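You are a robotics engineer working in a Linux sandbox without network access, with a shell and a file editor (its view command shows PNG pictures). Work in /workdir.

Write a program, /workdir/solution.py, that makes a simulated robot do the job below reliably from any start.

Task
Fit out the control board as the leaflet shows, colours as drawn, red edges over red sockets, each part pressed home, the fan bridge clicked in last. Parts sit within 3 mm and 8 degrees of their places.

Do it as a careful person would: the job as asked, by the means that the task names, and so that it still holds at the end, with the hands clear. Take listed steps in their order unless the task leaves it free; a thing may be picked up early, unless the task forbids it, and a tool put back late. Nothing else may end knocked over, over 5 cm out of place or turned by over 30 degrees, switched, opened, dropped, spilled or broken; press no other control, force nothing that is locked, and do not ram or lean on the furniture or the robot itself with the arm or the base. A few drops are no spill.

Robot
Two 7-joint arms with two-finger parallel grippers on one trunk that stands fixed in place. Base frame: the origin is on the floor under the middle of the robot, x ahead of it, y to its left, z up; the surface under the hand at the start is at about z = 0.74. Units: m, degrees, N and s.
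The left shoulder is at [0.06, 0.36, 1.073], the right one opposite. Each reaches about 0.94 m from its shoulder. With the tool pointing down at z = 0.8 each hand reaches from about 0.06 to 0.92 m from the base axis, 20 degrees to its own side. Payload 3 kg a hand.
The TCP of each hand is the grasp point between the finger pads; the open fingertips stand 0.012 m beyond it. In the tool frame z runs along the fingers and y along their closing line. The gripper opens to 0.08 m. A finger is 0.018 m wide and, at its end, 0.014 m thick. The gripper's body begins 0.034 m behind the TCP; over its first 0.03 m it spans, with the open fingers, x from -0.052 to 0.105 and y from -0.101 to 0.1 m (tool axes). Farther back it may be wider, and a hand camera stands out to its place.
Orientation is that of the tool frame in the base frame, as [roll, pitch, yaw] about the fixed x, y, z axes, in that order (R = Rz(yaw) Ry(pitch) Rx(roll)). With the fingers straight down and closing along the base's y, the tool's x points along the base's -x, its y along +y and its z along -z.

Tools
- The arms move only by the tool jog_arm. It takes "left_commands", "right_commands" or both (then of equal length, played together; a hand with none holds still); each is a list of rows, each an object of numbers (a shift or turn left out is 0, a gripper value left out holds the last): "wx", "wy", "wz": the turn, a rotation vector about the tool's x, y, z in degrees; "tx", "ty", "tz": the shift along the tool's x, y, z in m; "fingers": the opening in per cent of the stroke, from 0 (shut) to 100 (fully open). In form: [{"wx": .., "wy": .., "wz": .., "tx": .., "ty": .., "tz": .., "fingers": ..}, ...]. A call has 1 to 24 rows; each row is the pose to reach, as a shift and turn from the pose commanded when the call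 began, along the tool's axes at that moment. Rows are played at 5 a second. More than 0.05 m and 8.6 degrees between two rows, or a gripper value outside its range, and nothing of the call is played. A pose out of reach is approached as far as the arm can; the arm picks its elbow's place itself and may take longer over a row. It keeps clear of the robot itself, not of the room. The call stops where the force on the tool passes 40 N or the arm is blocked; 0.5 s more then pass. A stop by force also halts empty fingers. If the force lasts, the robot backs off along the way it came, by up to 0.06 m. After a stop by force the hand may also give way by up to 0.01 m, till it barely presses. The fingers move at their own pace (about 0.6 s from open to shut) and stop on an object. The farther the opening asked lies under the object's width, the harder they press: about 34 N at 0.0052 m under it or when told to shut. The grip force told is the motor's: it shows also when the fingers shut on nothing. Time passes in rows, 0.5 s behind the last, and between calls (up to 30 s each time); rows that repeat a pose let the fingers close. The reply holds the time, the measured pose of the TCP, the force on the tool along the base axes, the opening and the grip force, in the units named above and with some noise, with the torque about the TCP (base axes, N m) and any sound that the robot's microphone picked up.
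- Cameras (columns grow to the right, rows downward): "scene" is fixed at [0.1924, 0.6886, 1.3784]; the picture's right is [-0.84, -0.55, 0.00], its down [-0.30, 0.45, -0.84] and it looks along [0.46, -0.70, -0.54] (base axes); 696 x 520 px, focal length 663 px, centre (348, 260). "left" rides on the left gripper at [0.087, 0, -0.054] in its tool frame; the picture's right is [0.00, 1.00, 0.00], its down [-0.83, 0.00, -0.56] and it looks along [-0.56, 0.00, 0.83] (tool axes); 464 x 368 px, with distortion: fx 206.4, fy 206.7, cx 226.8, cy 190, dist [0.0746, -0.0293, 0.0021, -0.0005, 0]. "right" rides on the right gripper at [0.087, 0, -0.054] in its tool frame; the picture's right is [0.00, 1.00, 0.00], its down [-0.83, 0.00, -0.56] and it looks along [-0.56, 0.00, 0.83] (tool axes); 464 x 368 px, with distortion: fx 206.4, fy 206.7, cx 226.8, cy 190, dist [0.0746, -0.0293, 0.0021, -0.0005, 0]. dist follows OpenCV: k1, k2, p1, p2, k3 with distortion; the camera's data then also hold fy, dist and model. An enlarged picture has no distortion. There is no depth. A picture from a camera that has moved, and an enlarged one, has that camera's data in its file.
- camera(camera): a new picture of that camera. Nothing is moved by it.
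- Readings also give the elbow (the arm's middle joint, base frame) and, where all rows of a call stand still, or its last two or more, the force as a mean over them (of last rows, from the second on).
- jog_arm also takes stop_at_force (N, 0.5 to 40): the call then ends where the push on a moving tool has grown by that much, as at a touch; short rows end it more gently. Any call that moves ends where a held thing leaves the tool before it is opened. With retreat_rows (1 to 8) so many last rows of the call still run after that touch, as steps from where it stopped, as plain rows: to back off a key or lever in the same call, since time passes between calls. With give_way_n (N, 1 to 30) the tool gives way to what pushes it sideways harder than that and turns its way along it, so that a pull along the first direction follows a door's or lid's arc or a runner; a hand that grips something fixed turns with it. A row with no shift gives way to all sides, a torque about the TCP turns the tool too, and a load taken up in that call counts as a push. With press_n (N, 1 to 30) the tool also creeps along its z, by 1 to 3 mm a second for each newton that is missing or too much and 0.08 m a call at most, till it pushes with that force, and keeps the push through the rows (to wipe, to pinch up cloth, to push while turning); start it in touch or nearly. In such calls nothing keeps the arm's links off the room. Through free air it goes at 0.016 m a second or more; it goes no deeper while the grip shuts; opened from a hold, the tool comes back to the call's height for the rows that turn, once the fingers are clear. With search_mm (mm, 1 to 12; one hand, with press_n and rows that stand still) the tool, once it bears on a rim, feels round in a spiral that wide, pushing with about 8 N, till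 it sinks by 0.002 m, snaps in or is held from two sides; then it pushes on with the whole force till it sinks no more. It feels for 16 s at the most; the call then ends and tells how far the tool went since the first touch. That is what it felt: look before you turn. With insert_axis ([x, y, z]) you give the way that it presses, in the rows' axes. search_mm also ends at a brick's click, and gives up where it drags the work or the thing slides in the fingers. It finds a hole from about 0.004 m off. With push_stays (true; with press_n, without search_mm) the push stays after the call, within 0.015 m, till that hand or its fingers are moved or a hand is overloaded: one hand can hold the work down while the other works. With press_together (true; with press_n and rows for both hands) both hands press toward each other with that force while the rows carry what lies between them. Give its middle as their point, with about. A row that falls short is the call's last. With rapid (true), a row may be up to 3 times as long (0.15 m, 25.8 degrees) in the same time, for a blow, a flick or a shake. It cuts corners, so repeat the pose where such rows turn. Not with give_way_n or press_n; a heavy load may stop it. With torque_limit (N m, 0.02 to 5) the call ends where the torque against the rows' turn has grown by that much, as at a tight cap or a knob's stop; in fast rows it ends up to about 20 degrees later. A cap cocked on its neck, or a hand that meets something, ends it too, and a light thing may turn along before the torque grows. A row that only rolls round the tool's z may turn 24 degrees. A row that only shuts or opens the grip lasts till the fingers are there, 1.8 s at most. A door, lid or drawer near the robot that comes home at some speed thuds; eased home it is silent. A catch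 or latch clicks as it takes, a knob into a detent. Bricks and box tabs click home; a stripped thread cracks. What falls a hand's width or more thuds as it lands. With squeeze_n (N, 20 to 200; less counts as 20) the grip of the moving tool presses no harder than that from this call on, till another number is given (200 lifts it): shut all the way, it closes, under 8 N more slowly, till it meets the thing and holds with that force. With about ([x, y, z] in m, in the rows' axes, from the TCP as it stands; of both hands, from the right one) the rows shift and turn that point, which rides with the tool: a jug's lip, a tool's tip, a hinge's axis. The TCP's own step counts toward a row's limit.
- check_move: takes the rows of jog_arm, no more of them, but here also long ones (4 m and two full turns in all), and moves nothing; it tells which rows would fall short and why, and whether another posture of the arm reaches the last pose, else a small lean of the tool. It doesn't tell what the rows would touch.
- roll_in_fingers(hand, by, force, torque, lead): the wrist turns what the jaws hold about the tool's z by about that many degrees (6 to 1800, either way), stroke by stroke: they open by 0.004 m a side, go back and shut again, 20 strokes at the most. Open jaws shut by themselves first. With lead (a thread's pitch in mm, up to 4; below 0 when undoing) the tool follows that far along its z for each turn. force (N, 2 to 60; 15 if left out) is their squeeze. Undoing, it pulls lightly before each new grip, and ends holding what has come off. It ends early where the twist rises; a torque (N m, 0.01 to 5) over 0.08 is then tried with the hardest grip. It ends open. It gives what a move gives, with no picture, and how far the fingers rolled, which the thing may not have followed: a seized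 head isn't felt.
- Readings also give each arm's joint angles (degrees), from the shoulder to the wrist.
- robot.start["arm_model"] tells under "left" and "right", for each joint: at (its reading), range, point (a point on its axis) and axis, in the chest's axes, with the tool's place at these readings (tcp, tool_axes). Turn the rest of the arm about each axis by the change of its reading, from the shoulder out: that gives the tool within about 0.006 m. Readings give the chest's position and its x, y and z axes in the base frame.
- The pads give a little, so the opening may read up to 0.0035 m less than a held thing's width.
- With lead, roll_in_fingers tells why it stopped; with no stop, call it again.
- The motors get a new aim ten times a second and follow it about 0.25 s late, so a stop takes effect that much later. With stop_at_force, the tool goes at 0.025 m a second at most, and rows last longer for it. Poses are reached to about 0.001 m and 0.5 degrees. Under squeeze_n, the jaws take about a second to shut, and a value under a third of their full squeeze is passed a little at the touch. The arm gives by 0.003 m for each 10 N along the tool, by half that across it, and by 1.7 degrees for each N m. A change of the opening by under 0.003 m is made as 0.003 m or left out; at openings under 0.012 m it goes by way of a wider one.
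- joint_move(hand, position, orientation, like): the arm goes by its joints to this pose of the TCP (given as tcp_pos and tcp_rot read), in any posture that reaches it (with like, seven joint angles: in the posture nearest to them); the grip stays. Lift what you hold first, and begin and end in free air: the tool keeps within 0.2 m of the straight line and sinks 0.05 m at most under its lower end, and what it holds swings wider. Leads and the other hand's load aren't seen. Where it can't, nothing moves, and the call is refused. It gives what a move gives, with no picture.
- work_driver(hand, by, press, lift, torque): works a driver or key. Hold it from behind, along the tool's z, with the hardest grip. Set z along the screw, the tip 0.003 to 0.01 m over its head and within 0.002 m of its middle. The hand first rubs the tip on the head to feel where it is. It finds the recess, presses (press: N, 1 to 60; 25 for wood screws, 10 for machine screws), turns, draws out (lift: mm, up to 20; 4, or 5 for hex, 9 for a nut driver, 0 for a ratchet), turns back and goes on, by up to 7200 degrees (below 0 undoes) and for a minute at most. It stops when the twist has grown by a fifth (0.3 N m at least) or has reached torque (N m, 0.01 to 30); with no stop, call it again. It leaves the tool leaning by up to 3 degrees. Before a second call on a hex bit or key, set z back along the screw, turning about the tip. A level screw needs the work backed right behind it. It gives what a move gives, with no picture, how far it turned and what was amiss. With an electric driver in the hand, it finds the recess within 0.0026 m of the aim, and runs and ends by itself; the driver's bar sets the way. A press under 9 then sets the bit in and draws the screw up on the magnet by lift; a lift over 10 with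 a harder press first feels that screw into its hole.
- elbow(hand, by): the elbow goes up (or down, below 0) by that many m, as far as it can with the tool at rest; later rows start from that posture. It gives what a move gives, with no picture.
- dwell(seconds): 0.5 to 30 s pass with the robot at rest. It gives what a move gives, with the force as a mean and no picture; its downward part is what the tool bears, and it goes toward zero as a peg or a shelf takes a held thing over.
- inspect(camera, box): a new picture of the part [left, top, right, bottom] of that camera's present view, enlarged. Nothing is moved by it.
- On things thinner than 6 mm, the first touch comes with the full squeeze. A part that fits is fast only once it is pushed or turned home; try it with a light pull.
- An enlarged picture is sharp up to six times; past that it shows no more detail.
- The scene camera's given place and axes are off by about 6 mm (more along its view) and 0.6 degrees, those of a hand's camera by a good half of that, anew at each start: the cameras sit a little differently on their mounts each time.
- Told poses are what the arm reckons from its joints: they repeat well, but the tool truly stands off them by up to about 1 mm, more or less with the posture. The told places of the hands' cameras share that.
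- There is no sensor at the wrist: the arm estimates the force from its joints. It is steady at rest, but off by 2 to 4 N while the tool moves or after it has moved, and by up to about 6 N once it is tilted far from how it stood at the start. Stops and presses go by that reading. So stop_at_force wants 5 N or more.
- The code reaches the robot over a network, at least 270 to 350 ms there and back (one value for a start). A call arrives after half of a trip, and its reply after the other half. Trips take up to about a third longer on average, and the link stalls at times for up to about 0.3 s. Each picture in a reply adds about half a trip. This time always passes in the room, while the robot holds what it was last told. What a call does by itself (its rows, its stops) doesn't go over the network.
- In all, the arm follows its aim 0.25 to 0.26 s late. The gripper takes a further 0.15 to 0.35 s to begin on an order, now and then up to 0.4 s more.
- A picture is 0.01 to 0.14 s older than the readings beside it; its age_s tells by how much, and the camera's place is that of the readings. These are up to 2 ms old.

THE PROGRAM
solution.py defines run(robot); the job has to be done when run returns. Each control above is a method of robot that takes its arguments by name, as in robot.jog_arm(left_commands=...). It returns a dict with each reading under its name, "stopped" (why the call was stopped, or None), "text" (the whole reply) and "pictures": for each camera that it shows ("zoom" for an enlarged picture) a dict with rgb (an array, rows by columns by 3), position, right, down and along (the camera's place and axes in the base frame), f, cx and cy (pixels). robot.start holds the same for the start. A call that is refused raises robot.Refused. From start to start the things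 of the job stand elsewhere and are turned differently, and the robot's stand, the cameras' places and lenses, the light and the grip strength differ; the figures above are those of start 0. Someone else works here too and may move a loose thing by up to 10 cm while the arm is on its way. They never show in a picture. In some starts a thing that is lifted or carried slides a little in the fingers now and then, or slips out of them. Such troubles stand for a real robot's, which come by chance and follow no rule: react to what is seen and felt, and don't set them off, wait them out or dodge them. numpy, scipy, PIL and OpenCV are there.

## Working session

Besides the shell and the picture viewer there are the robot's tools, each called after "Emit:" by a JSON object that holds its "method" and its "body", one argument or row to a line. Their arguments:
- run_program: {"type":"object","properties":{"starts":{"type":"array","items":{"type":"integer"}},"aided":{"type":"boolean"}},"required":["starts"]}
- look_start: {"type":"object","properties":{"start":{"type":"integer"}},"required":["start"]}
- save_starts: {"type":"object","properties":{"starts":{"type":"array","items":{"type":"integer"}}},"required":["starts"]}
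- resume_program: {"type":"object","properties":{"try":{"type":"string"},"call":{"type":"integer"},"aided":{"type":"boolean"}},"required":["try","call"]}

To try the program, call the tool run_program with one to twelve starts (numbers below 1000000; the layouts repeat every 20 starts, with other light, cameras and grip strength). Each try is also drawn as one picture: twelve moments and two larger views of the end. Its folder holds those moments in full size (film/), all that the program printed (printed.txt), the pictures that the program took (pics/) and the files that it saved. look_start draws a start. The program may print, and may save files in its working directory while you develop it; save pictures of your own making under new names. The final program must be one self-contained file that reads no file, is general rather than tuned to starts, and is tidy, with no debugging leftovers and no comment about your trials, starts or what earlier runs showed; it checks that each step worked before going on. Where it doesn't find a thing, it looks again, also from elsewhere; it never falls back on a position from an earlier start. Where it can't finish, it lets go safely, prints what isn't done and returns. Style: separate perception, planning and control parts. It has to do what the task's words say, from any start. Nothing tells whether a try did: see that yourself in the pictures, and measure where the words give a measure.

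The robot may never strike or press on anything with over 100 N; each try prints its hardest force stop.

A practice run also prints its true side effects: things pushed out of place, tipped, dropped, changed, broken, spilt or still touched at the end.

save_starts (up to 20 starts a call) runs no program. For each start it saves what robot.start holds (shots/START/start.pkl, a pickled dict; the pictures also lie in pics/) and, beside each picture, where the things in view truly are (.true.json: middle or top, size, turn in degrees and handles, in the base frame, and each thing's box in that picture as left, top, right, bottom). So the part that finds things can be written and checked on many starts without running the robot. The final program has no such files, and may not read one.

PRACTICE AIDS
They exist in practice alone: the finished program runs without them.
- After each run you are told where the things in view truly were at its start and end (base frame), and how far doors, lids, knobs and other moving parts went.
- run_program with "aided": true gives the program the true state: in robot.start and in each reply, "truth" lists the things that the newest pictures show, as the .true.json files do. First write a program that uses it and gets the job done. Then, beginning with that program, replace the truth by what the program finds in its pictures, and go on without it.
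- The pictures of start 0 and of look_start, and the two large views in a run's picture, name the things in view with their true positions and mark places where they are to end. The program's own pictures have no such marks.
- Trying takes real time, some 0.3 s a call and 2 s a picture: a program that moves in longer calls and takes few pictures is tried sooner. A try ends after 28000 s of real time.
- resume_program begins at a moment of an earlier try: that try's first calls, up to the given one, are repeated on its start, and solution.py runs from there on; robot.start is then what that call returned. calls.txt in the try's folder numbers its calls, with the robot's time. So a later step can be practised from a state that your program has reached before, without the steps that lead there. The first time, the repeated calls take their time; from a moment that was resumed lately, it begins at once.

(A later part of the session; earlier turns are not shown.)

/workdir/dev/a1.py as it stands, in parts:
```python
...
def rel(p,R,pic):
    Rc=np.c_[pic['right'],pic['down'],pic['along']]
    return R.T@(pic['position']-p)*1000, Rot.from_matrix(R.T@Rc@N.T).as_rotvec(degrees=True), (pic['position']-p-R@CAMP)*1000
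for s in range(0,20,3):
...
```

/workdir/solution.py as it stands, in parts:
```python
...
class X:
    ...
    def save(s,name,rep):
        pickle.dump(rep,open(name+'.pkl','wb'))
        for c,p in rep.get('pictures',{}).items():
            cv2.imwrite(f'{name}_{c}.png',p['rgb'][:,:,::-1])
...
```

View /workdir/v/a.png

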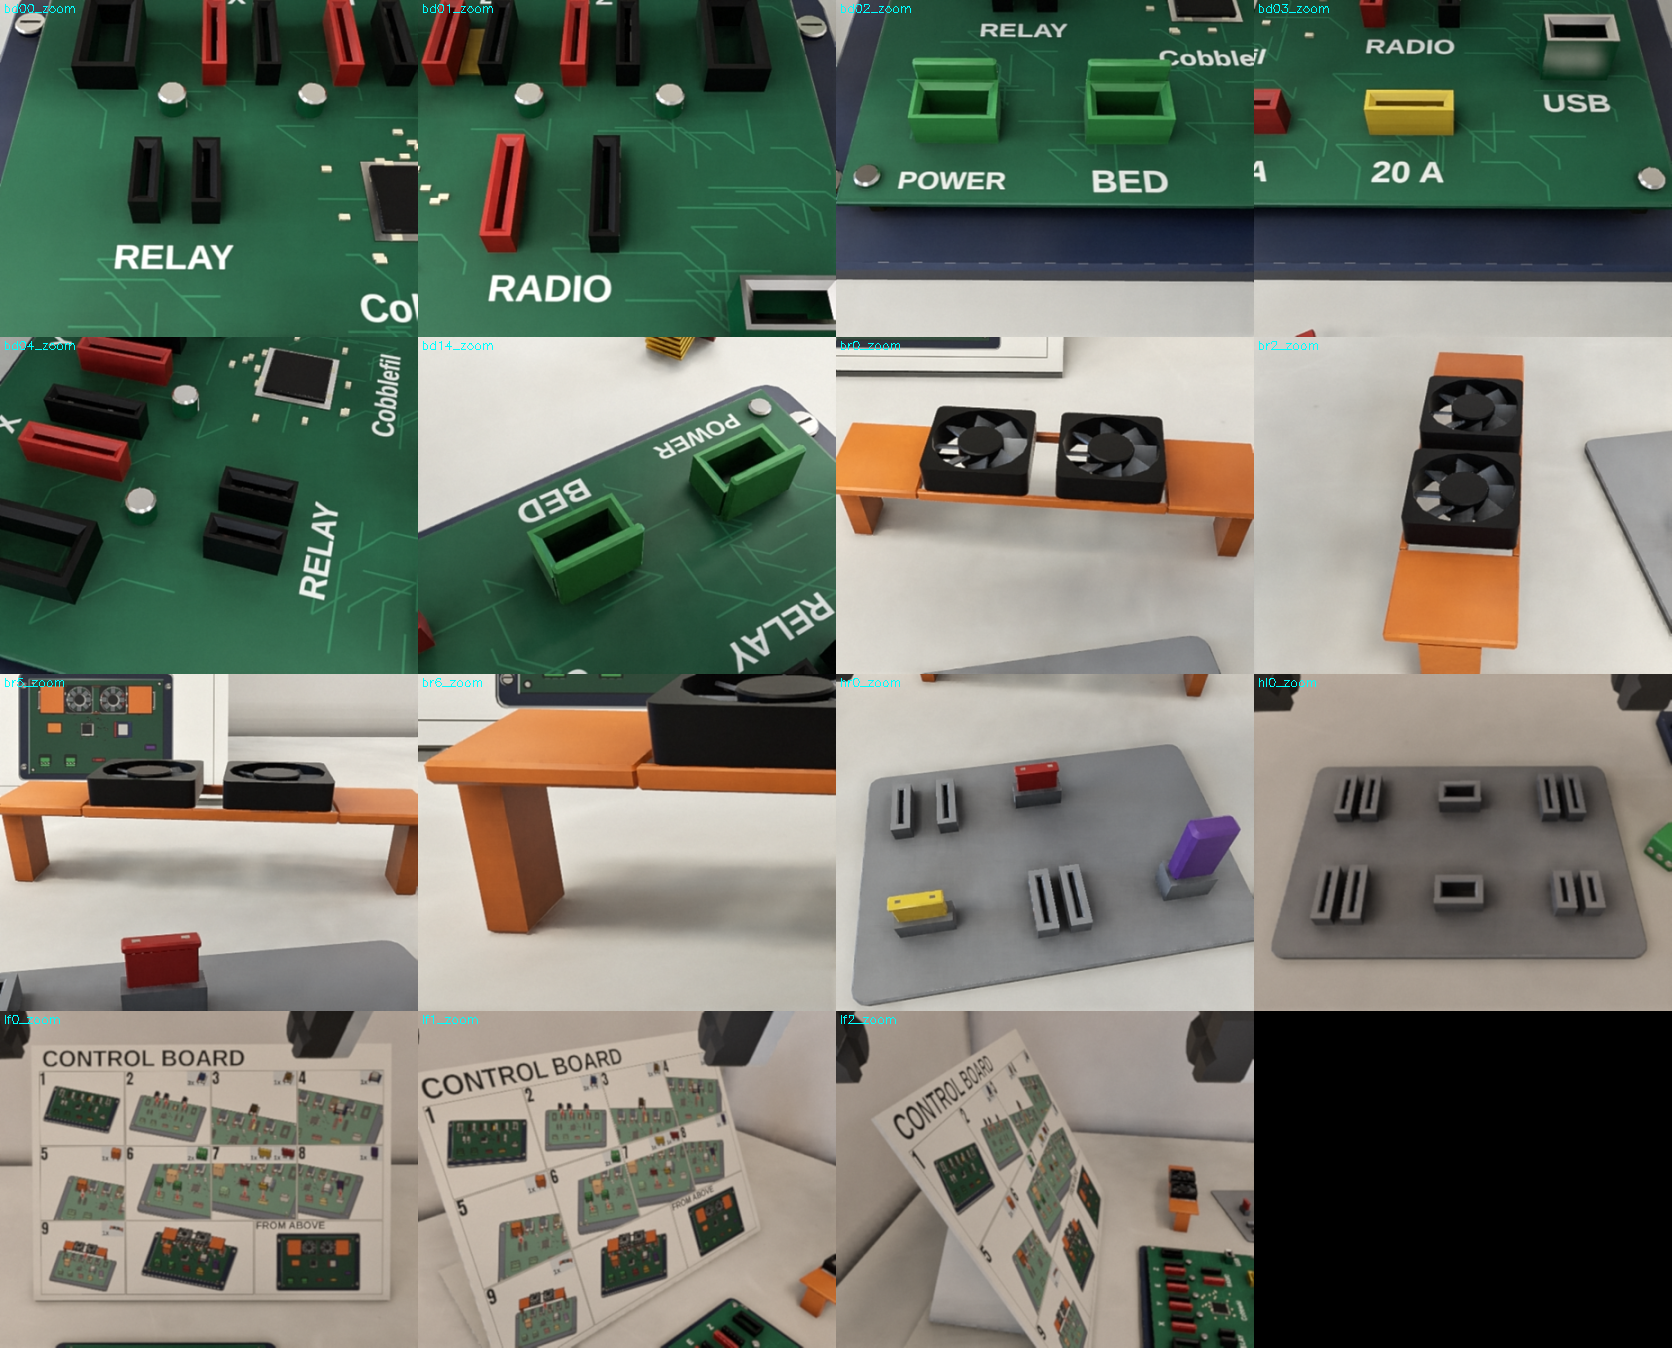

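```bash
cd /workdir; mkdir -p src; cat > src/00_head.py <<'EOF'
"""Fits out the control board as the leaflet shows.

Every part is found by colour, measured by fitting its shape to enlarged pictures, turned upright
by passing it from hand to hand where it lies on its side, and pressed into its socket.

Parts of this file: geometry, shapes, perception, planning, control, the job.
"""
import itertools
from dataclasses import dataclass, field

import cv2
import numpy as np
from scipy.spatial.transform import Rotation

MM = 0.001
HANDS = ("left", "right")
UP = np.array([0.0, 0.0, 1.0])


class Trouble(Exception):
    """A step did not work; the job decides whether to try it again."""


# ======================================================================================
# Geometry
# ======================================================================================

def turn(axis, degrees):
    return Rotation.from_euler(axis, degrees, degrees=True).as_matrix()


def pose(position=(0, 0, 0), rotation=None):
    T = np.eye(4)
    T[:3, 3] = position
    if rotation is not None:
        T[:3, :3] = rotation
    return T


def inverse(T):
    return pose(-T[:3, :3].T @ T[:3, 3], T[:3, :3].T)


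def apply(T, points):
    return np.asarray(points) @ T[:3, :3].T + T[:3, 3]


def shifted(T, shift):
    return pose(T[:3, 3] + shift, T[:3, :3])


def twist(step):
    """The pose of a shift (first three numbers) and a rotation vector (last three)."""
    return pose(step[:3], Rotation.from_rotvec(step[3:]).as_matrix())


def angle_of(R):
    return float(np.degrees(np.arccos(np.clip((np.trace(R[:3, :3]) - 1) / 2, -1, 1))))


def angle_between(a, b):
    return float(np.degrees(np.arccos(np.clip(unit(a) @ unit(b), -1, 1))))


def unit(v):
    v = np.asarray(v, float)
    return v / (np.linalg.norm(v, axis=-1, keepdims=True) + 1e-12)


def distance(a, b):
    return float(np.linalg.norm(np.asarray(a) - np.asarray(b)))


def axes(y, z):
    """The rotation with this z axis whose y axis is nearest to the given one."""
    z = unit(z)
    x = unit(np.cross(y, z))
    return np.column_stack([x, np.cross(z, x), z])


DOWN = np.diag([-1.0, 1.0, -1.0])

EOF
cat > src/10_shape.py <<'EOF'

# ======================================================================================
# Shapes
# ======================================================================================

COLOURS = ("none", "blue", "green", "red", "orange", "gold", "purple", "black", "pale")
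NONE, BLUE, GREEN, RED, ORANGE, GOLD, PURPLE, BLACK, PALE = range(len(COLOURS))
SLABS = np.array([[1, 0, 0], [0, 1, 0], [0, 0, 1], [1, 1, 0], [1, -1, 0],
                  [1, 0, 1], [1, 0, -1], [0, 1, 1], [0, 1, -1]], float)


def box(x, y, z, colour=NONE, bevel=0.0):
    """A box from its ranges in mm; a single number is a width about zero."""
    ranges = [(-r / 2, r / 2) if np.isscalar(r) else sorted(r) for r in (x, y, z)]
    return np.r_[np.mean(ranges, 1) * MM, np.ptp(ranges, 1) * MM / 2, bevel * MM, colour]


def about(middle, width):
    return middle - width / 2, middle + width / 2


class Shape:
    """A union of bevelled boxes that share their axes."""

    def __init__(self, boxes):
        self.boxes = np.array(boxes)
        self.middle, self.half = self.boxes[:, :3], self.boxes[:, 3:6]
        self.bevel, self.colour = self.boxes[:, 6], self.boxes[:, 7].astype(int)
        reach = self.half @ np.abs(SLABS).T
        reach[:, 3:] -= self.bevel[:, None]
        self.slab_low = self.middle @ SLABS.T - reach
        self.slab_high = self.middle @ SLABS.T + reach
        self.low, self.high = (self.middle - self.half).min(0), (self.middle + self.half).max(0)
        self.centre = (self.low + self.high) / 2
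        self.radius = distance(self.low, self.high) / 2
        signs = np.array(list(itertools.product((-1, 1), repeat=3)))
        self.corners = (self.middle[:, None] + signs * self.half[:, None]).reshape(-1, 3)
        self._edges = None

    def cast(self, origin, rays):
        """Depth (inf where it misses) and box number of the first hit of each ray."""
        count = 9 if self.bevel.any() else 3
        along = (rays @ SLABS[:count].T).T
        scale = (1 / np.where(np.abs(along) < 1e-9, 1e-9, along)).astype(np.float32)
        start = SLABS @ origin
        near = np.zeros((len(self.boxes), len(rays)), np.float32)
        far = np.full_like(near, np.inf)
        for k in range(count):
            a = np.outer((self.slab_low[:, k] - start[k]).astype(np.float32), scale[k])
            b = np.outer((self.slab_high[:, k] - start[k]).astype(np.float32), scale[k])
            np.maximum(near, np.minimum(a, b), out=near)
            np.minimum(far, np.maximum(a, b), out=far)
        near[near > far] = np.inf
        return near.min(0), near.argmin(0)

    def gap(self, points):
        """Distance of each point from the shape, below zero inside it."""
        outside = np.abs(points[:, None, :] - self.middle) - self.half
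        return (np.linalg.norm(np.maximum(outside, 0), axis=2) + np.minimum(outside.max(2), 0)).min(1)

    def edges(self):
        """Ends of all edges, the normals of the two faces at each, and its box number."""
        if self._edges is None:
            rows, eye = [], np.eye(3)
            for n, (middle, half, bevel) in enumerate(zip(self.middle, self.half, self.bevel)):
                for i, j, k in itertools.permutations(range(3)):
                    if bevel == 0 and i > j:
                        continue
                    for si, sj in itertools.product((-1, 1), repeat=2):
                        face, other = si * eye[i], sj * eye[j]
                        point = middle + face * half[i] + other * (half[j] - bevel)
                        run = eye[k] * (half[k] - bevel)
                        rows.append(np.r_[point - run, point + run, face, other + face * (bevel > 0), n])
            rows = np.array(rows)
            self._edges = rows[:, 0:3], rows[:, 3:6], rows[:, 6:9], rows[:, 9:12], rows[:, 12].astype(int)
        return self._edges

    def skin(self, spacing):
        """Points all over the surface, about so far apart."""
        points = []
        for middle, half in zip(self.middle, self.half):
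            ticks = [np.linspace(-1, 1, int(np.ceil(2 * h / spacing)) + 1) for h in half]
            grid = np.stack(np.meshgrid(*ticks), -1).reshape(-1, 3)
            points.append(middle + grid[np.abs(grid).max(1) > 0.999] * half)
        return np.concatenate(points)

EOF
cat > src/20_view.py <<'EOF'

# ======================================================================================
# Perception: pictures and colours
# ======================================================================================

def ramp(value, zero, one):
    return np.clip((value - zero) / (one - zero), 0, 1)


def colour_maps(rgb):
    """For each pixel, how well it agrees with each of the named colours (0 to 1)."""
    hsv = cv2.cvtColor(rgb, cv2.COLOR_RGB2HSV)
    hue, saturation, value = hsv[..., 0], hsv[..., 1], hsv[..., 2]
    vivid = ramp(saturation, 0.28, 0.48) * ramp(saturation * value, 0.02, 0.06)
    warm = ramp(saturation, 0.36, 0.56) * ramp(saturation * value, 0.03, 0.08)

    def band(middle, width, fade):
        return ramp(np.abs((hue - middle + 180) % 360 - 180), width + fade, width)

    maps = np.zeros(rgb.shape[:2] + (len(COLOURS),), np.float32)
    maps[..., BLUE] = vivid * band(222, 20, 14)
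    maps[..., GREEN] = vivid * band(132, 35, 20)
    maps[..., RED] = vivid * band(355, 14, 8)
    maps[..., ORANGE] = warm * band(22, 9, 8)
    maps[..., GOLD] = warm * band(46, 14, 8)
    maps[..., PURPLE] = vivid * band(275, 22, 14)
    coloured = maps.max(2)
    maps[..., BLACK] = (1 - coloured) * ramp(value, 0.32, 0.16)
    maps[..., PALE] = (1 - coloured) * ramp(value, 0.10, 0.24)
    maps[..., NONE] = 1 - coloured
    return maps


class View:
    """A picture without distortion, with the pose of its camera."""

    def __init__(self, picture, correction=None, balance=(1, 1, 1)):
        rgb = np.asarray(picture["rgb"])
        self.f, self.centre = picture["f"], np.array([picture["cx"], picture["cy"]]) - 0.5
        if picture.get("dist") is not None:
            lens = np.array([[self.f, 0, self.centre[0]], [0, picture["fy"], self.centre[1]], [0, 0, 1]])
            plain = lens.copy()
            plain[1, 1] = self.f
            rgb = cv2.undistort(rgb, lens, np.asarray(picture["dist"], float), None, plain)
        self.rgb = rgb.astype(np.float32) / 255 * np.float32(balance)
        self.size = np.array(rgb.shape[1::-1])
        self.told = pose(picture["position"], axes(picture["down"], picture["along"]))
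        self.camera = self.told if correction is None else self.told @ correction
        self.colours = colour_maps(cv2.GaussianBlur(self.rgb, (0, 0), 0.8))
        self.hidden_by = []
        self._blurred = {}

    def blurred(self, sigma):
        if sigma not in self._blurred:
            self._blurred[sigma] = cv2.GaussianBlur(np.sqrt(self.rgb), (0, 0), sigma)
        return self._blurred[sigma]

    def pixels(self, points, frame=None):
        """Where points lie in the picture; they are given in the base frame or in that of a thing."""
        local = apply(inverse(self.camera) @ (np.eye(4) if frame is None else frame), points)
        return local[..., :2] / np.maximum(local[..., 2:], 1e-4) * self.f + self.centre

    def rays(self, pixels):
        flat = (np.asarray(pixels, float) - self.centre) / self.f
        return np.concatenate([flat, np.ones_like(flat[..., :1])], -1) @ self.camera[:3, :3].T

    def on_level(self, pixels, height):
        rays = self.rays(pixels)
        return self.camera[:3, 3] + rays * (height - self.camera[2, 3]) / np.minimum(rays[..., 2:], -1e-3)

    def inside(self, pixels, margin=0):
        return ((pixels >= margin) & (pixels <= self.size - 1 - margin)).all(-1)

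    def cast(self, shape, frame, pixels):
        back = inverse(frame)
        return shape.cast(apply(back, self.camera[:3, 3]), self.rays(pixels) @ back[:3, :3].T)

    def cover(self, pixels):
        """Depth of the nearest thing that is known to stand in the view."""
        depth = np.full(len(pixels), np.inf)
        for shape, frame in self.hidden_by:
            depth = np.minimum(depth, self.cast(shape, frame, pixels)[0])
        return depth


def sample(image, pixels):
    """Values of an image at a two-dimensional array of places."""
    places = np.ascontiguousarray(pixels, np.float32)
    if image.ndim == 2 or image.shape[2] <= 4:
        return cv2.remap(image, places, None, cv2.INTER_LINEAR, borderMode=cv2.BORDER_REPLICATE)
    at = np.clip(np.rint(places).astype(int), 0, np.array(image.shape[1::-1]) - 1)
    return image[at[..., 1], at[..., 0]]


# ======================================================================================
# Perception: fitting shapes to edges
# ======================================================================================

@dataclass
class Matches:
    """Points on a shape's outline, and where the edge was found across each of them."""
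    points: np.ndarray
    normals: np.ndarray
    found: np.ndarray
    weights: np.ndarray
    source: np.ndarray

    def errors(self, view, frame):
        return ((view.pixels(self.points, frame) - self.found) * self.normals).sum(1)


def outline(view, shape, frame, spacing, thinnest):
    """Visible points on the shape's outlines, their normals in the picture, and the colours on both sides."""
    start, end, face_a, face_b, number = shape.edges()
    eye = apply(inverse(frame), view.camera[:3, 3])
    scale = view.f / distance(eye, shape.centre)
    wanted = (((eye - start) * face_a).sum(1) > 0) != (((eye - start) * face_b).sum(1) > 0)
    wanted &= (np.sort(shape.half, 1)[:, 1] * 2 * scale >= thinnest)[number]
    chosen = np.flatnonzero(wanted)
    a, b = view.pixels(start[chosen], frame), view.pixels(end[chosen], frame)
    counts = np.minimum(np.linalg.norm(b - a, axis=1) / spacing + 0.6, 60).astype(int)
    which = np.repeat(np.arange(len(chosen)), counts)
    share = (np.arange(len(which)) - np.repeat(np.cumsum(counts) - counts, counts) + 0.5) / counts[which]
    edge = chosen[which]
    points = start[edge] + (end[edge] - start[edge]) * share[:, None]
    pixels = view.pixels(points, frame)
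    normals = unit((b - a)[which] @ np.array([[0, 1], [-1, 0]]))
    outward = view.pixels(points + (face_a[edge] + face_b[edge]) * 1e-4, frame) - pixels
    normals *= np.where((outward * normals).sum(1) < 0, -1, 1)[:, None]
    depth = apply(inverse(view.camera) @ frame, points)[:, 2]
    keep = np.flatnonzero(view.inside(pixels, 3) & (depth > 0.01))
    if len(keep) == 0:
        return points[keep], pixels[keep], normals[keep], keep, keep, np.zeros((0, 2))
    pixels, normals, depth, edge = pixels[keep], normals[keep], depth[keep], edge[keep]
    sides = np.concatenate([pixels - 0.7 * normals, pixels + 1.2 * normals])
    (near_in, near_out), (box_in, box_out) = (r.reshape(2, -1) for r in view.cast(shape, frame, sides))
    inner = shape.colour[number[edge]]
    outer = np.where(np.isfinite(near_out), shape.colour[box_out], -1)
    good = (box_in == number[edge]) & np.isfinite(near_in) & (inner != outer) & (near_out > depth - 3 / scale)
    good &= view.cover(pixels) > depth - MM
    source = np.column_stack([edge, share[keep]])
    return points[keep][good], pixels[good], normals[good], inner[good], outer[good], source[good]


def match_edges(view, shape, frame, reach):
    """Looks across the outline, up to reach pixels each way, for an edge between the right colours."""
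    step = max(1.0, reach / 8)
    points, pixels, normals, inner, outer, source = outline(view, shape, frame, 5 + step, reach * 0.8)
    if len(points) == 0:
        return Matches(points, normals, pixels, np.zeros(0), source)
    count = int(np.ceil(reach / step))
    offsets = np.arange(-count - 3, count + 4) * step
    lines = pixels[:, None] + offsets[None, :, None] * normals[:, None]
    profile = sample(view.blurred(round(0.7 * step, 1)), lines)
    slope = np.linalg.norm(profile[:, 2:] - profile[:, :-2], axis=2)
    colours = sample(view.colours, lines)
    row = np.arange(len(points))
    own = colours[row, :, inner]
    beyond = np.where(outer[:, None] >= 0, 0.3 + 0.7 * colours[row, :, outer], 1.0)
    beyond = beyond * (1 - np.where(inner >= PALE, 0, 0.7)[:, None] * own)
    fits = (0.05 + (own[:, :-6] + own[:, 1:-5]) / 2) * (beyond[:, 5:-1] + beyond[:, 6:]) / 2
    before, here, after = slope[:, 1:-3], slope[:, 2:-2], slope[:, 3:-1]
    quality = fits * here / (here + 0.08) * ((here >= before) & (here >= after))
    best = (quality * np.exp(-0.5 * (offsets[3:-3] / reach) ** 2)).argmax(1)
    low, top, high = before[row, best], here[row, best], after[row, best]
    between = np.clip((high - low) / (2 * (2 * top - low - high) + 1e-6), -0.5, 0.5)
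    found = pixels + (offsets[3:-3][best] + between * step)[:, None] * normals
    return Matches(points, normals, found, quality[row, best] * view.inside(found, 2), source)


def descend(errors, count, weights, soft, prior, rounds=3):
    """Robust Gauss-Newton steps on count small numbers; prior gives further residuals."""
    x = np.zeros(count)
    probes = np.eye(count) * 1e-5
    now, held = errors(x), prior(x)
    jacobian = np.column_stack([(errors(p) - now) / 1e-5 for p in probes])
    prior_jacobian = np.column_stack([(prior(p) - held) / 1e-5 for p in probes])
    for _ in range(rounds):
        w = weights / (1 + ((now + jacobian @ x) / soft) ** 2) ** 2 / soft ** 2
        normal = jacobian.T @ (jacobian * w[:, None]) + prior_jacobian.T @ prior_jacobian
        x = -np.linalg.solve(normal, jacobian.T @ (w * now) + prior_jacobian.T @ held)
    return x

EOF
cat > dev/build.sh <<'EOF'
#!/bin/bash
# builds dev/sol.py from src/*; with an argument also writes solution.py (plus optional extra dev file)
cd /workdir; cat src/*.py > dev/sol.py
if [ "$1" = final ]; then cp dev/sol.py solution.py; elif [ -n "$1" ]; then cat dev/sol.py "$@" > solution.py; fi
EOF
chmod +x dev/build.sh; dev/build.sh
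cat > dev/dv.py <<'EOF'
import pickle,glob,sys,time
from sol import *
np.set_printoptions(precision=2,suppress=True,linewidth=200)
def load(f,corr=None,bal=(1,1,1)):
    r=pickle.load(open(f,'rb')); p=list(r['pictures'].values())[0]
    v=View(p,corr,bal); v.rep=r; v.name=f.split('/')[-1][:-4]
    if 'tool' in r: v.tool=pose(*r['tool'])
    return v
def img(v): return np.clip(v.rgb[:,:,::-1]*255,0,255).astype(np.uint8).copy()
def rect(v,T,xr,yr,z,s=5,grid=10):
    xs=np.arange(xr[0],xr[1],1/s); ys=np.arange(yr[1],yr[0],-1/s)
    P=np.stack(list(np.meshgrid(xs,ys))+[np.full((len(ys),len(xs)),z)],-1)*MM
    im=cv2.remap(img(v),v.pixels(P,T).astype(np.float32),None,cv2.INTER_CUBIC)
    o=im.copy()
    for x in np.arange(np.ceil(xr[0]/grid)*grid,xr[1],grid):
        u=int((x-xr[0])*s); cv2.line(o,(u,0),(u,len(ys)),(255,255,0),1); cv2.putText(im,'%d'%x,(u,10),0,0.35,(0,255,255),1)
    for y in np.arange(np.ceil(yr[0]/grid)*grid,yr[1],grid):
        u=int((yr[1]-y)*s); cv2.line(o,(0,u),(len(xs),u),(255,255,0),1); cv2.putText(im,'%d'%y,(0,u),0,0.35,(0,255,255),1)
    return cv2.addWeighted(im,0.75,o,0.25,0)
def overlay(v,items,s=1.5,im=None,col=(255,255,0)):
    im=cv2.resize(img(v),None,fx=s,fy=s,interpolation=cv2.INTER_CUBIC) if im is None else im
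    for sh,T in items:
        for p in outline(v,sh,T,3/s,0)[1]:
            q=(p+0.5)*s-0.5; im[int(round(q[1])),int(round(q[0]))]=col
    return im
def tile(ims,cols,out,rot=True,names=None):
    h=max(i.shape[0] for i in ims); w=max(i.shape[1] for i in ims)
    W=np.zeros((h*((len(ims)+cols-1)//cols),w*cols,3),np.uint8)
    for k,i in enumerate(ims):
        i=(i[::-1,::-1] if rot else i).copy()
        if names: cv2.putText(i,str(names[k]),(3,12),0,0.42,(0,0,0),3); cv2.putText(i,str(names[k]),(3,12),0,0.42,(0,255,255),1)
        W[k//cols*h:k//cols*h+i.shape[0],k%cols*w:k%cols*w+i.shape[1]]=i
    cv2.imwrite('/workdir/v/'+out+'.png',W)
EOF
cd dev; python3 -c "
from dv import *
T=pose([0.462,-0.05,0.74],turn('z',-90))
v=load('../data/4/right_board0.pkl')
tile([rect(v,T,(-115,115),(-80,80),20,6)],1,'a',False)
"
```

```text
(no output)
```

View /workdir/v/a.png

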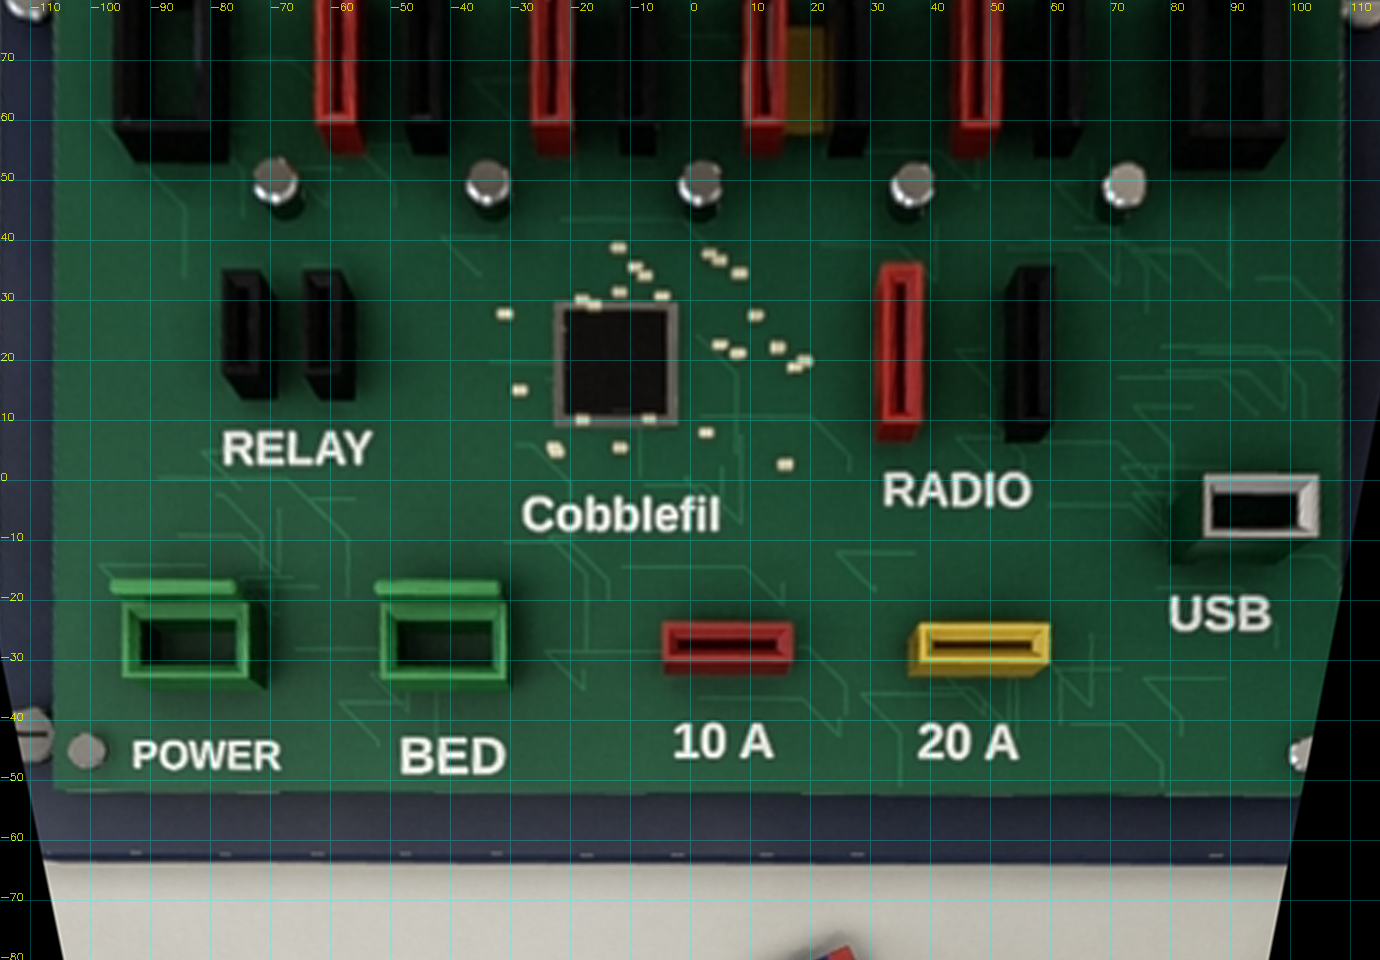

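```bash
cd /workdir/dev; cat > a2.py <<'EOF'
from dv import *
from scipy.optimize import least_squares
# planar features -> pcb height + camera correction
T=pose([0.478,-0.05,0.74],turn('z',-90))
vs=[load(f) for f in sorted(glob.glob('../runs/007_start4/bd*.pkl'))]+[load(f'../data/4/right_board{i}.pkl') for i in range(3)]
sift=cv2.SIFT_create(contrastThreshold=0.03)
s=6;xr=(-115,115);yr=(-80,85)
xs=np.arange(xr[0],xr[1],1/s); ys=np.arange(yr[1],yr[0],-1/s)
P=np.stack(list(np.meshgrid(xs,ys))+[np.full((len(ys),len(xs)),18)],-1)*MM
F=[]
for v in vs:
    px=v.pixels(P,T).astype(np.float32); im=cv2.remap(img(v)[...,2],px,None,cv2.INTER_CUBIC)
    k,d=sift.detectAndCompute(im,v.inside(px,8).astype(np.uint8)); pts=np.array([a.pt for a in k])
    F.append((pts,d,sample(px,pts[None])[0]))
M=[]
for i in range(len(vs)):
  for j in range(i):
    m=cv2.BFMatcher().knnMatch(F[i][1],F[j][1],2)
    m=[a for a,b in m if a.distance<0.6*b.distance and np.linalg.norm(F[i][0][a.queryIdx]-F[j][0][a.trainIdx])<70]
    if len(m)>8: M.append((i,j,F[i][2][[a.queryIdx for a in m]],F[j][2][[a.trainIdx for a in m]]))
print(len(M),sum(len(m[2]) for m in M))
MOUNT=pose([0.087,0,-0.0536],axes([-0.8275,0,-0.5615],[-0.5615,0,0.8275]))
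for mode in ('told','tool'):
    def res(x):
        for v in vs: v.camera=(v.told if mode=='told' else v.tool@MOUNT)@twist(x[:6])
        return np.concatenate([(vs[i].on_level(a,x[6])-vs[j].on_level(b,x[6]))[:,:2].ravel() for i,j,a,b in M])*1000
    r=least_squares(res,np.r_[np.zeros(6),0.758],loss='cauchy',f_scale=0.2,x_scale=0.001)
    print(mode,r.x[:3]*1000,np.degrees(r.x[3:6]),r.x[6]*1000,np.median(np.abs(r.fun)))
    if mode=='told':
        res(r.x); z=r.x[6]*1000-740
        ims=[rect(v,T,(-125,125),(-85,85),z,4) for v in vs[-3:]]
        tile([ims[0],np.maximum(ims[1],ims[2])],1,'a',False)
EOF
python3 a2.py
```

```text
90 4095
told [ 1.97 -0.86 17.18] [ 0.08 -0.16 -0.31] 758.2882061097785 0.15330817638238223
tool [ 1.99 -0.95 18.31] [ 0.01 -0.18 -0.23] 757.57747501646 0.20880351348987608
```

View /workdir/v/a.png

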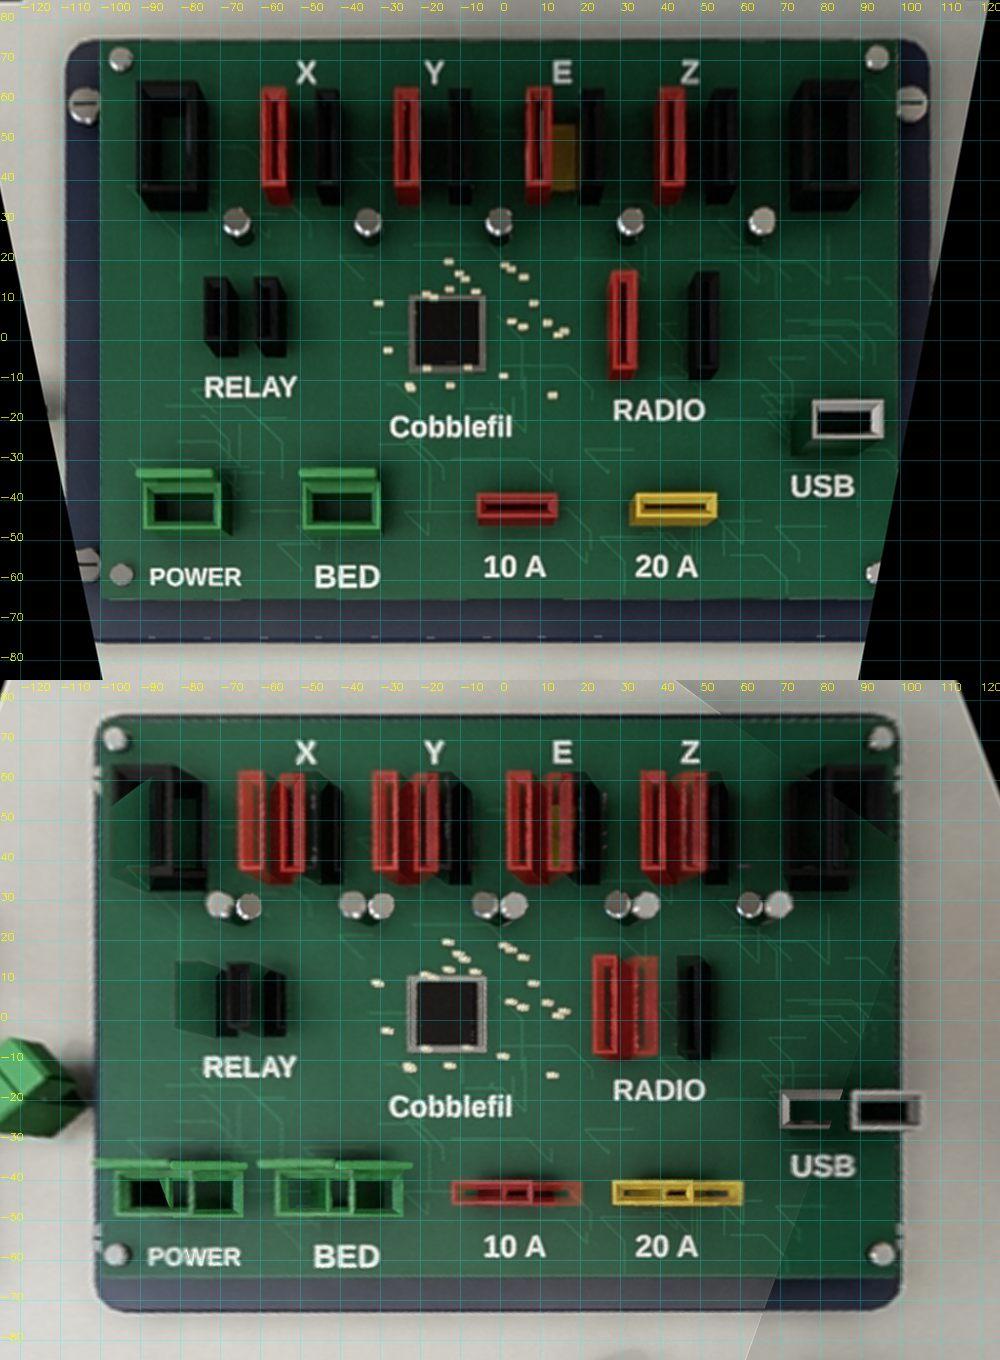

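```bash
cd /workdir/dev; cat > metro.py <<'EOF'
from dv import *
from scipy.optimize import least_squares
def metro(build,P,free,vs,frames,which,corr,reaches,fixcorr=False,dof=range(6),fscale=False,verbose=True,perview=0):
    """frames: list of poses; which[i] frame index of view i; corr: dict hand->4x4"""
    dof=list(dof); hands=sorted(corr); f0=[v.f for v in vs]; fs=[1.0]; extra=[np.eye(4) for v in vs]
    for reach in reaches:
        sh=build(P)
        for v,e in zip(vs,extra): v.camera=v.told@corr[v.rep['hand']]@e
        ms=[match_edges(v,sh,frames[w],reach) for v,w in zip(vs,which)]
        nP=len(free); nF=len(dof)*len(frames); nC=0 if fixcorr else 6*len(hands); nV=6*len(vs) if perview else 0
        def unpack(x):
            Q=dict(P); Q.update({k:P[k]+x[i]*1000 for i,k in enumerate(free)})
            Fs=[]
            for j,T in enumerate(frames):
                s=np.zeros(6); s[dof]=x[nP+j*len(dof):nP+(j+1)*len(dof)]; Fs.append(T@twist(s))
            C={h:corr[h]@twist(x[nP+nF+6*j:nP+nF+6*j+6]) if nC else corr[h] for j,h in enumerate(hands)}
            E=[e@twist(x[nP+nF+nC+6*j:nP+nF+nC+6*j+6]) if nV else e for j,e in enumerate(extra)]
            return Q,Fs,C,E,fs[0]+(x[-1] if fscale else 0)
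        cache={}
        def err(x):
            Q,Fs,C,E,k=unpack(x); key=tuple(x[:nP])
            if key not in cache: cache[key]=build(Q).edges()
            a,b=cache[key][:2]; out=[]
            for v,w,m,f,e in zip(vs,which,ms,f0,E):
                v.camera=v.told@C[v.rep['hand']]@e; v.f=f*k
                i=m.source[:,0].astype(int); pts=a[i]+(b[i]-a[i])*m.source[:,1:]
                out.append(((v.pixels(pts,Fs[w])-m.found)*m.normals).sum(1))
            return np.concatenate(out)
        def prior(x):
            r=[x[:nP]/0.0007,x[nP:nP+nF+nC]/0.02,x[-1:]/0.01]
            if nV:
                for j,e in enumerate(extra):
                    y=x[nP+nF+nC+6*j:nP+nF+nC+6*j+6]+np.r_[e[:3,3],Rotation.from_matrix(e[:3,:3]).as_rotvec()]
                    r.append(y/np.r_[[perview*MM/8]*3,[perview*0.003/8]*3])
            return np.concatenate(r)
        W=np.concatenate([m.weights for m in ms])
        x=descend(err,nP+nF+nC+nV+1,W,max(0.7,reach/2.5),prior,5)
        e=err(x); P,frames,corr,extra,fs[0]=unpack(x)
        if verbose and reach==reaches[-1]: print(reach,len(e),'med err %.2f'%np.median(np.abs(e[W>0.2])),'fs',fs)
    return P,frames,corr
def show(P,free=None): print(', '.join('%s=%.2f'%(k,P[k]) for k in (free or P)))
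def showT(T): print(T[:3,3]*1000,Rotation.from_matrix(T[:3,:3]).as_rotvec(degrees=True))
EOF
cat > m_board.py <<'EOF'
from metro import *
P=dict(zp=18,W=200,D=140,BW=224,BD=164,zb=8,dx0=-49.5,dx1=-16.5,dx2=16.5,dx3=49.5,dy=42,dg=12.7,sw=6,sl=24,sh=7,bx=80,by=42,bw=15,bl=26,bh=8,
 rx=-62,ry=0,rg=12,rw=6,rl=16,rh=7,ax=40,ay=-2,ag=20,ux=81,uy=-29,uw=17,ul=9,uh=10,p0=-77,p1=-39,py=-49,pw=19,pl=11,ph=8,wy=-42.5,wh=14,wt=2,ww=19,f0=4,f1=42,fy=-48.5,fw=20,fl=6,fh=7,slot=2,fslot=2)
def build(P):
    g=type('o',(),P); z=g.zp; B=[box(g.W,g.D,(z-1.6,z),GREEN),box(g.BW,g.BD,(0,g.zb),NONE)]
    def s(x,y,w,l,h,c): B.append(box(about(x,w),about(y,l),(z,z+h),c))
    for x in (g.dx0,g.dx1,g.dx2,g.dx3):
        s(x-g.dg/2,g.dy,g.sw,g.sl,g.sh,RED); s(x+g.dg/2,g.dy,g.sw,g.sl,g.sh,BLACK)
    s(g.ax-g.ag/2,g.ay,g.sw,g.sl,g.sh,RED); s(g.ax+g.ag/2,g.ay,g.sw,g.sl,g.sh,BLACK)
    for k in (-1,1): s(k*g.bx,g.by,g.bw,g.bl,g.bh,BLACK); s(g.rx+k*g.rg/2,g.ry,g.rw,g.rl,g.rh,BLACK)
    B.append(box(about(g.ux,g.uw),about(g.uy,g.ul),(z+g.uh-0.01,z+g.uh),PALE))
    for x in (g.p0,g.p1): s(x,g.py,g.pw,g.pl,g.ph,NONE+0); B[-1][7]=8; s(x,g.wy,g.ww,g.wt,g.wh,8)
    s(g.f0,g.fy,g.fw,g.fl,g.fh,RED); s(g.f1,g.fy,g.fw,g.fl,g.fh,GOLD)
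    return Shape(B)
if __name__=='__main__':
    vs=[load(f) for f in sorted(glob.glob('../runs/007_start4/bd*.pkl'))]+[load(f'../data/4/right_board{i}.pkl') for i in range(3)]
    for v in vs:
        g=v.colours[...,GREEN]; val=cv2.GaussianBlur(v.rgb,(0,0),1); 
        v.colours[...,PALE]=np.maximum(v.colours[...,PALE],g*ramp(val[...,1]/(val[...,2]+1e-3),1.55,1.85))
    T=pose([0.478+0.005,-0.05+0.002,0.74],turn('z',-90)); C={'right':twist(np.r_[1.97*MM,-0.86*MM,17.18*MM,np.radians([0.08,-0.16,-0.31])])}
    free=[k for k in P if k not in ('zp','slot','fslot')]
    w=[0]*len(vs)
    P,F,C=metro(build,P,[],vs,[T],w,C,[12,8],dof=[0,1,5])
    P,F,C=metro(build,P,free,vs,F,w,C,[12,8,8,6,4,4,3,3,2],dof=[0,1,5]); show(P); showT(F[0]); showT(C['right'])
    P,F,C=metro(build,P,free,vs,F,w,C,[3,2,2,2],dof=[0,1,5],perview=0.5); show(P); showT(F[0]); showT(C['right'])
    pickle.dump((P,F,C),open('board_fit.pkl','wb'))
    tile([overlay(vs[i],[(build(P),F[0])],1.2) for i in (0,1,2,3,14,17)],3,'a')
EOF
time python3 m_board.py
```

```text
8 6588 med err 2.39 fs [1.0]
2 6507 med err 0.38 fs [1.0]
zp=18.00, W=199.54, D=139.59, BW=228.98, BD=159.13, zb=7.16, dx0=-48.06, dx1=-16.12, dx2=16.04, dx3=48.01, dy=40.15, dg=12.78, sw=5.66, sl=23.40, sh=7.34, bx=80.09, by=40.14, bw=14.74, bl=26.53, bh=7.69, rx=-62.07, ry=-1.87, rg=11.96, rw=5.61, rl=15.34, rh=8.86, ax=40.05, ay=-3.87, ag=20.00, ux=81.02, uy=-29.90, uw=16.51, ul=9.07, uh=12.85, p0=-75.54, p1=-37.45, py=-48.65, pw=17.80, pl=11.13, ph=8.50, wy=-42.32, wh=11.65, wt=1.15, ww=17.46, f0=4.06, f1=42.07, fy=-48.85, fw=19.06, fl=5.67, fh=9.09, slot=2.00, fslot=2.00
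[483.41 -49.88 740.  ] [ -0.    -0.   -90.05]
[ 2.16 -0.91 17.34] [ 0.1  -0.23 -0.18]
2 6511 med err 0.20 fs [1.0]
2 6493 med err 0.19 fs [1.0]
2 6472 med err 0.19 fs [1.0]
zp=18.00, W=199.77, D=139.60, BW=228.97, BD=159.23, zb=7.11, dx0=-48.06, dx1=-16.08, dx2=15.98, dx3=48.01, dy=40.18, dg=12.81, sw=5.65, sl=23.39, sh=7.41, bx=80.06, by=40.19, bw=14.61, bl=26.55, bh=7.73, rx=-62.06, ry=-1.82, rg=11.99, rw=5.58, rl=15.35, rh=8.79, ax=40.03, ay=-3.81, ag=20.04, ux=81.05, uy=-29.82, uw=16.56, ul=9.08, uh=12.78, p0=-75.63, p1=-37.55, py=-48.78, pw=17.79, pl=10.88, ph=8.40, wy=-42.30, wh=11.67, wt=1.24, ww=17.60, f0=4.07, f1=42.09, fy=-48.82, fw=19.08, fl=5.73, fh=8.97, slot=2.00, fslot=2.00
[483.35 -49.9  740.  ] [ -0.    -0.   -90.03]
[ 2.14 -0.86 17.34] [ 0.13 -0.23 -0.2 ]
real	0m6.691s
user	0m8.183s
sys	0m0.224s
```

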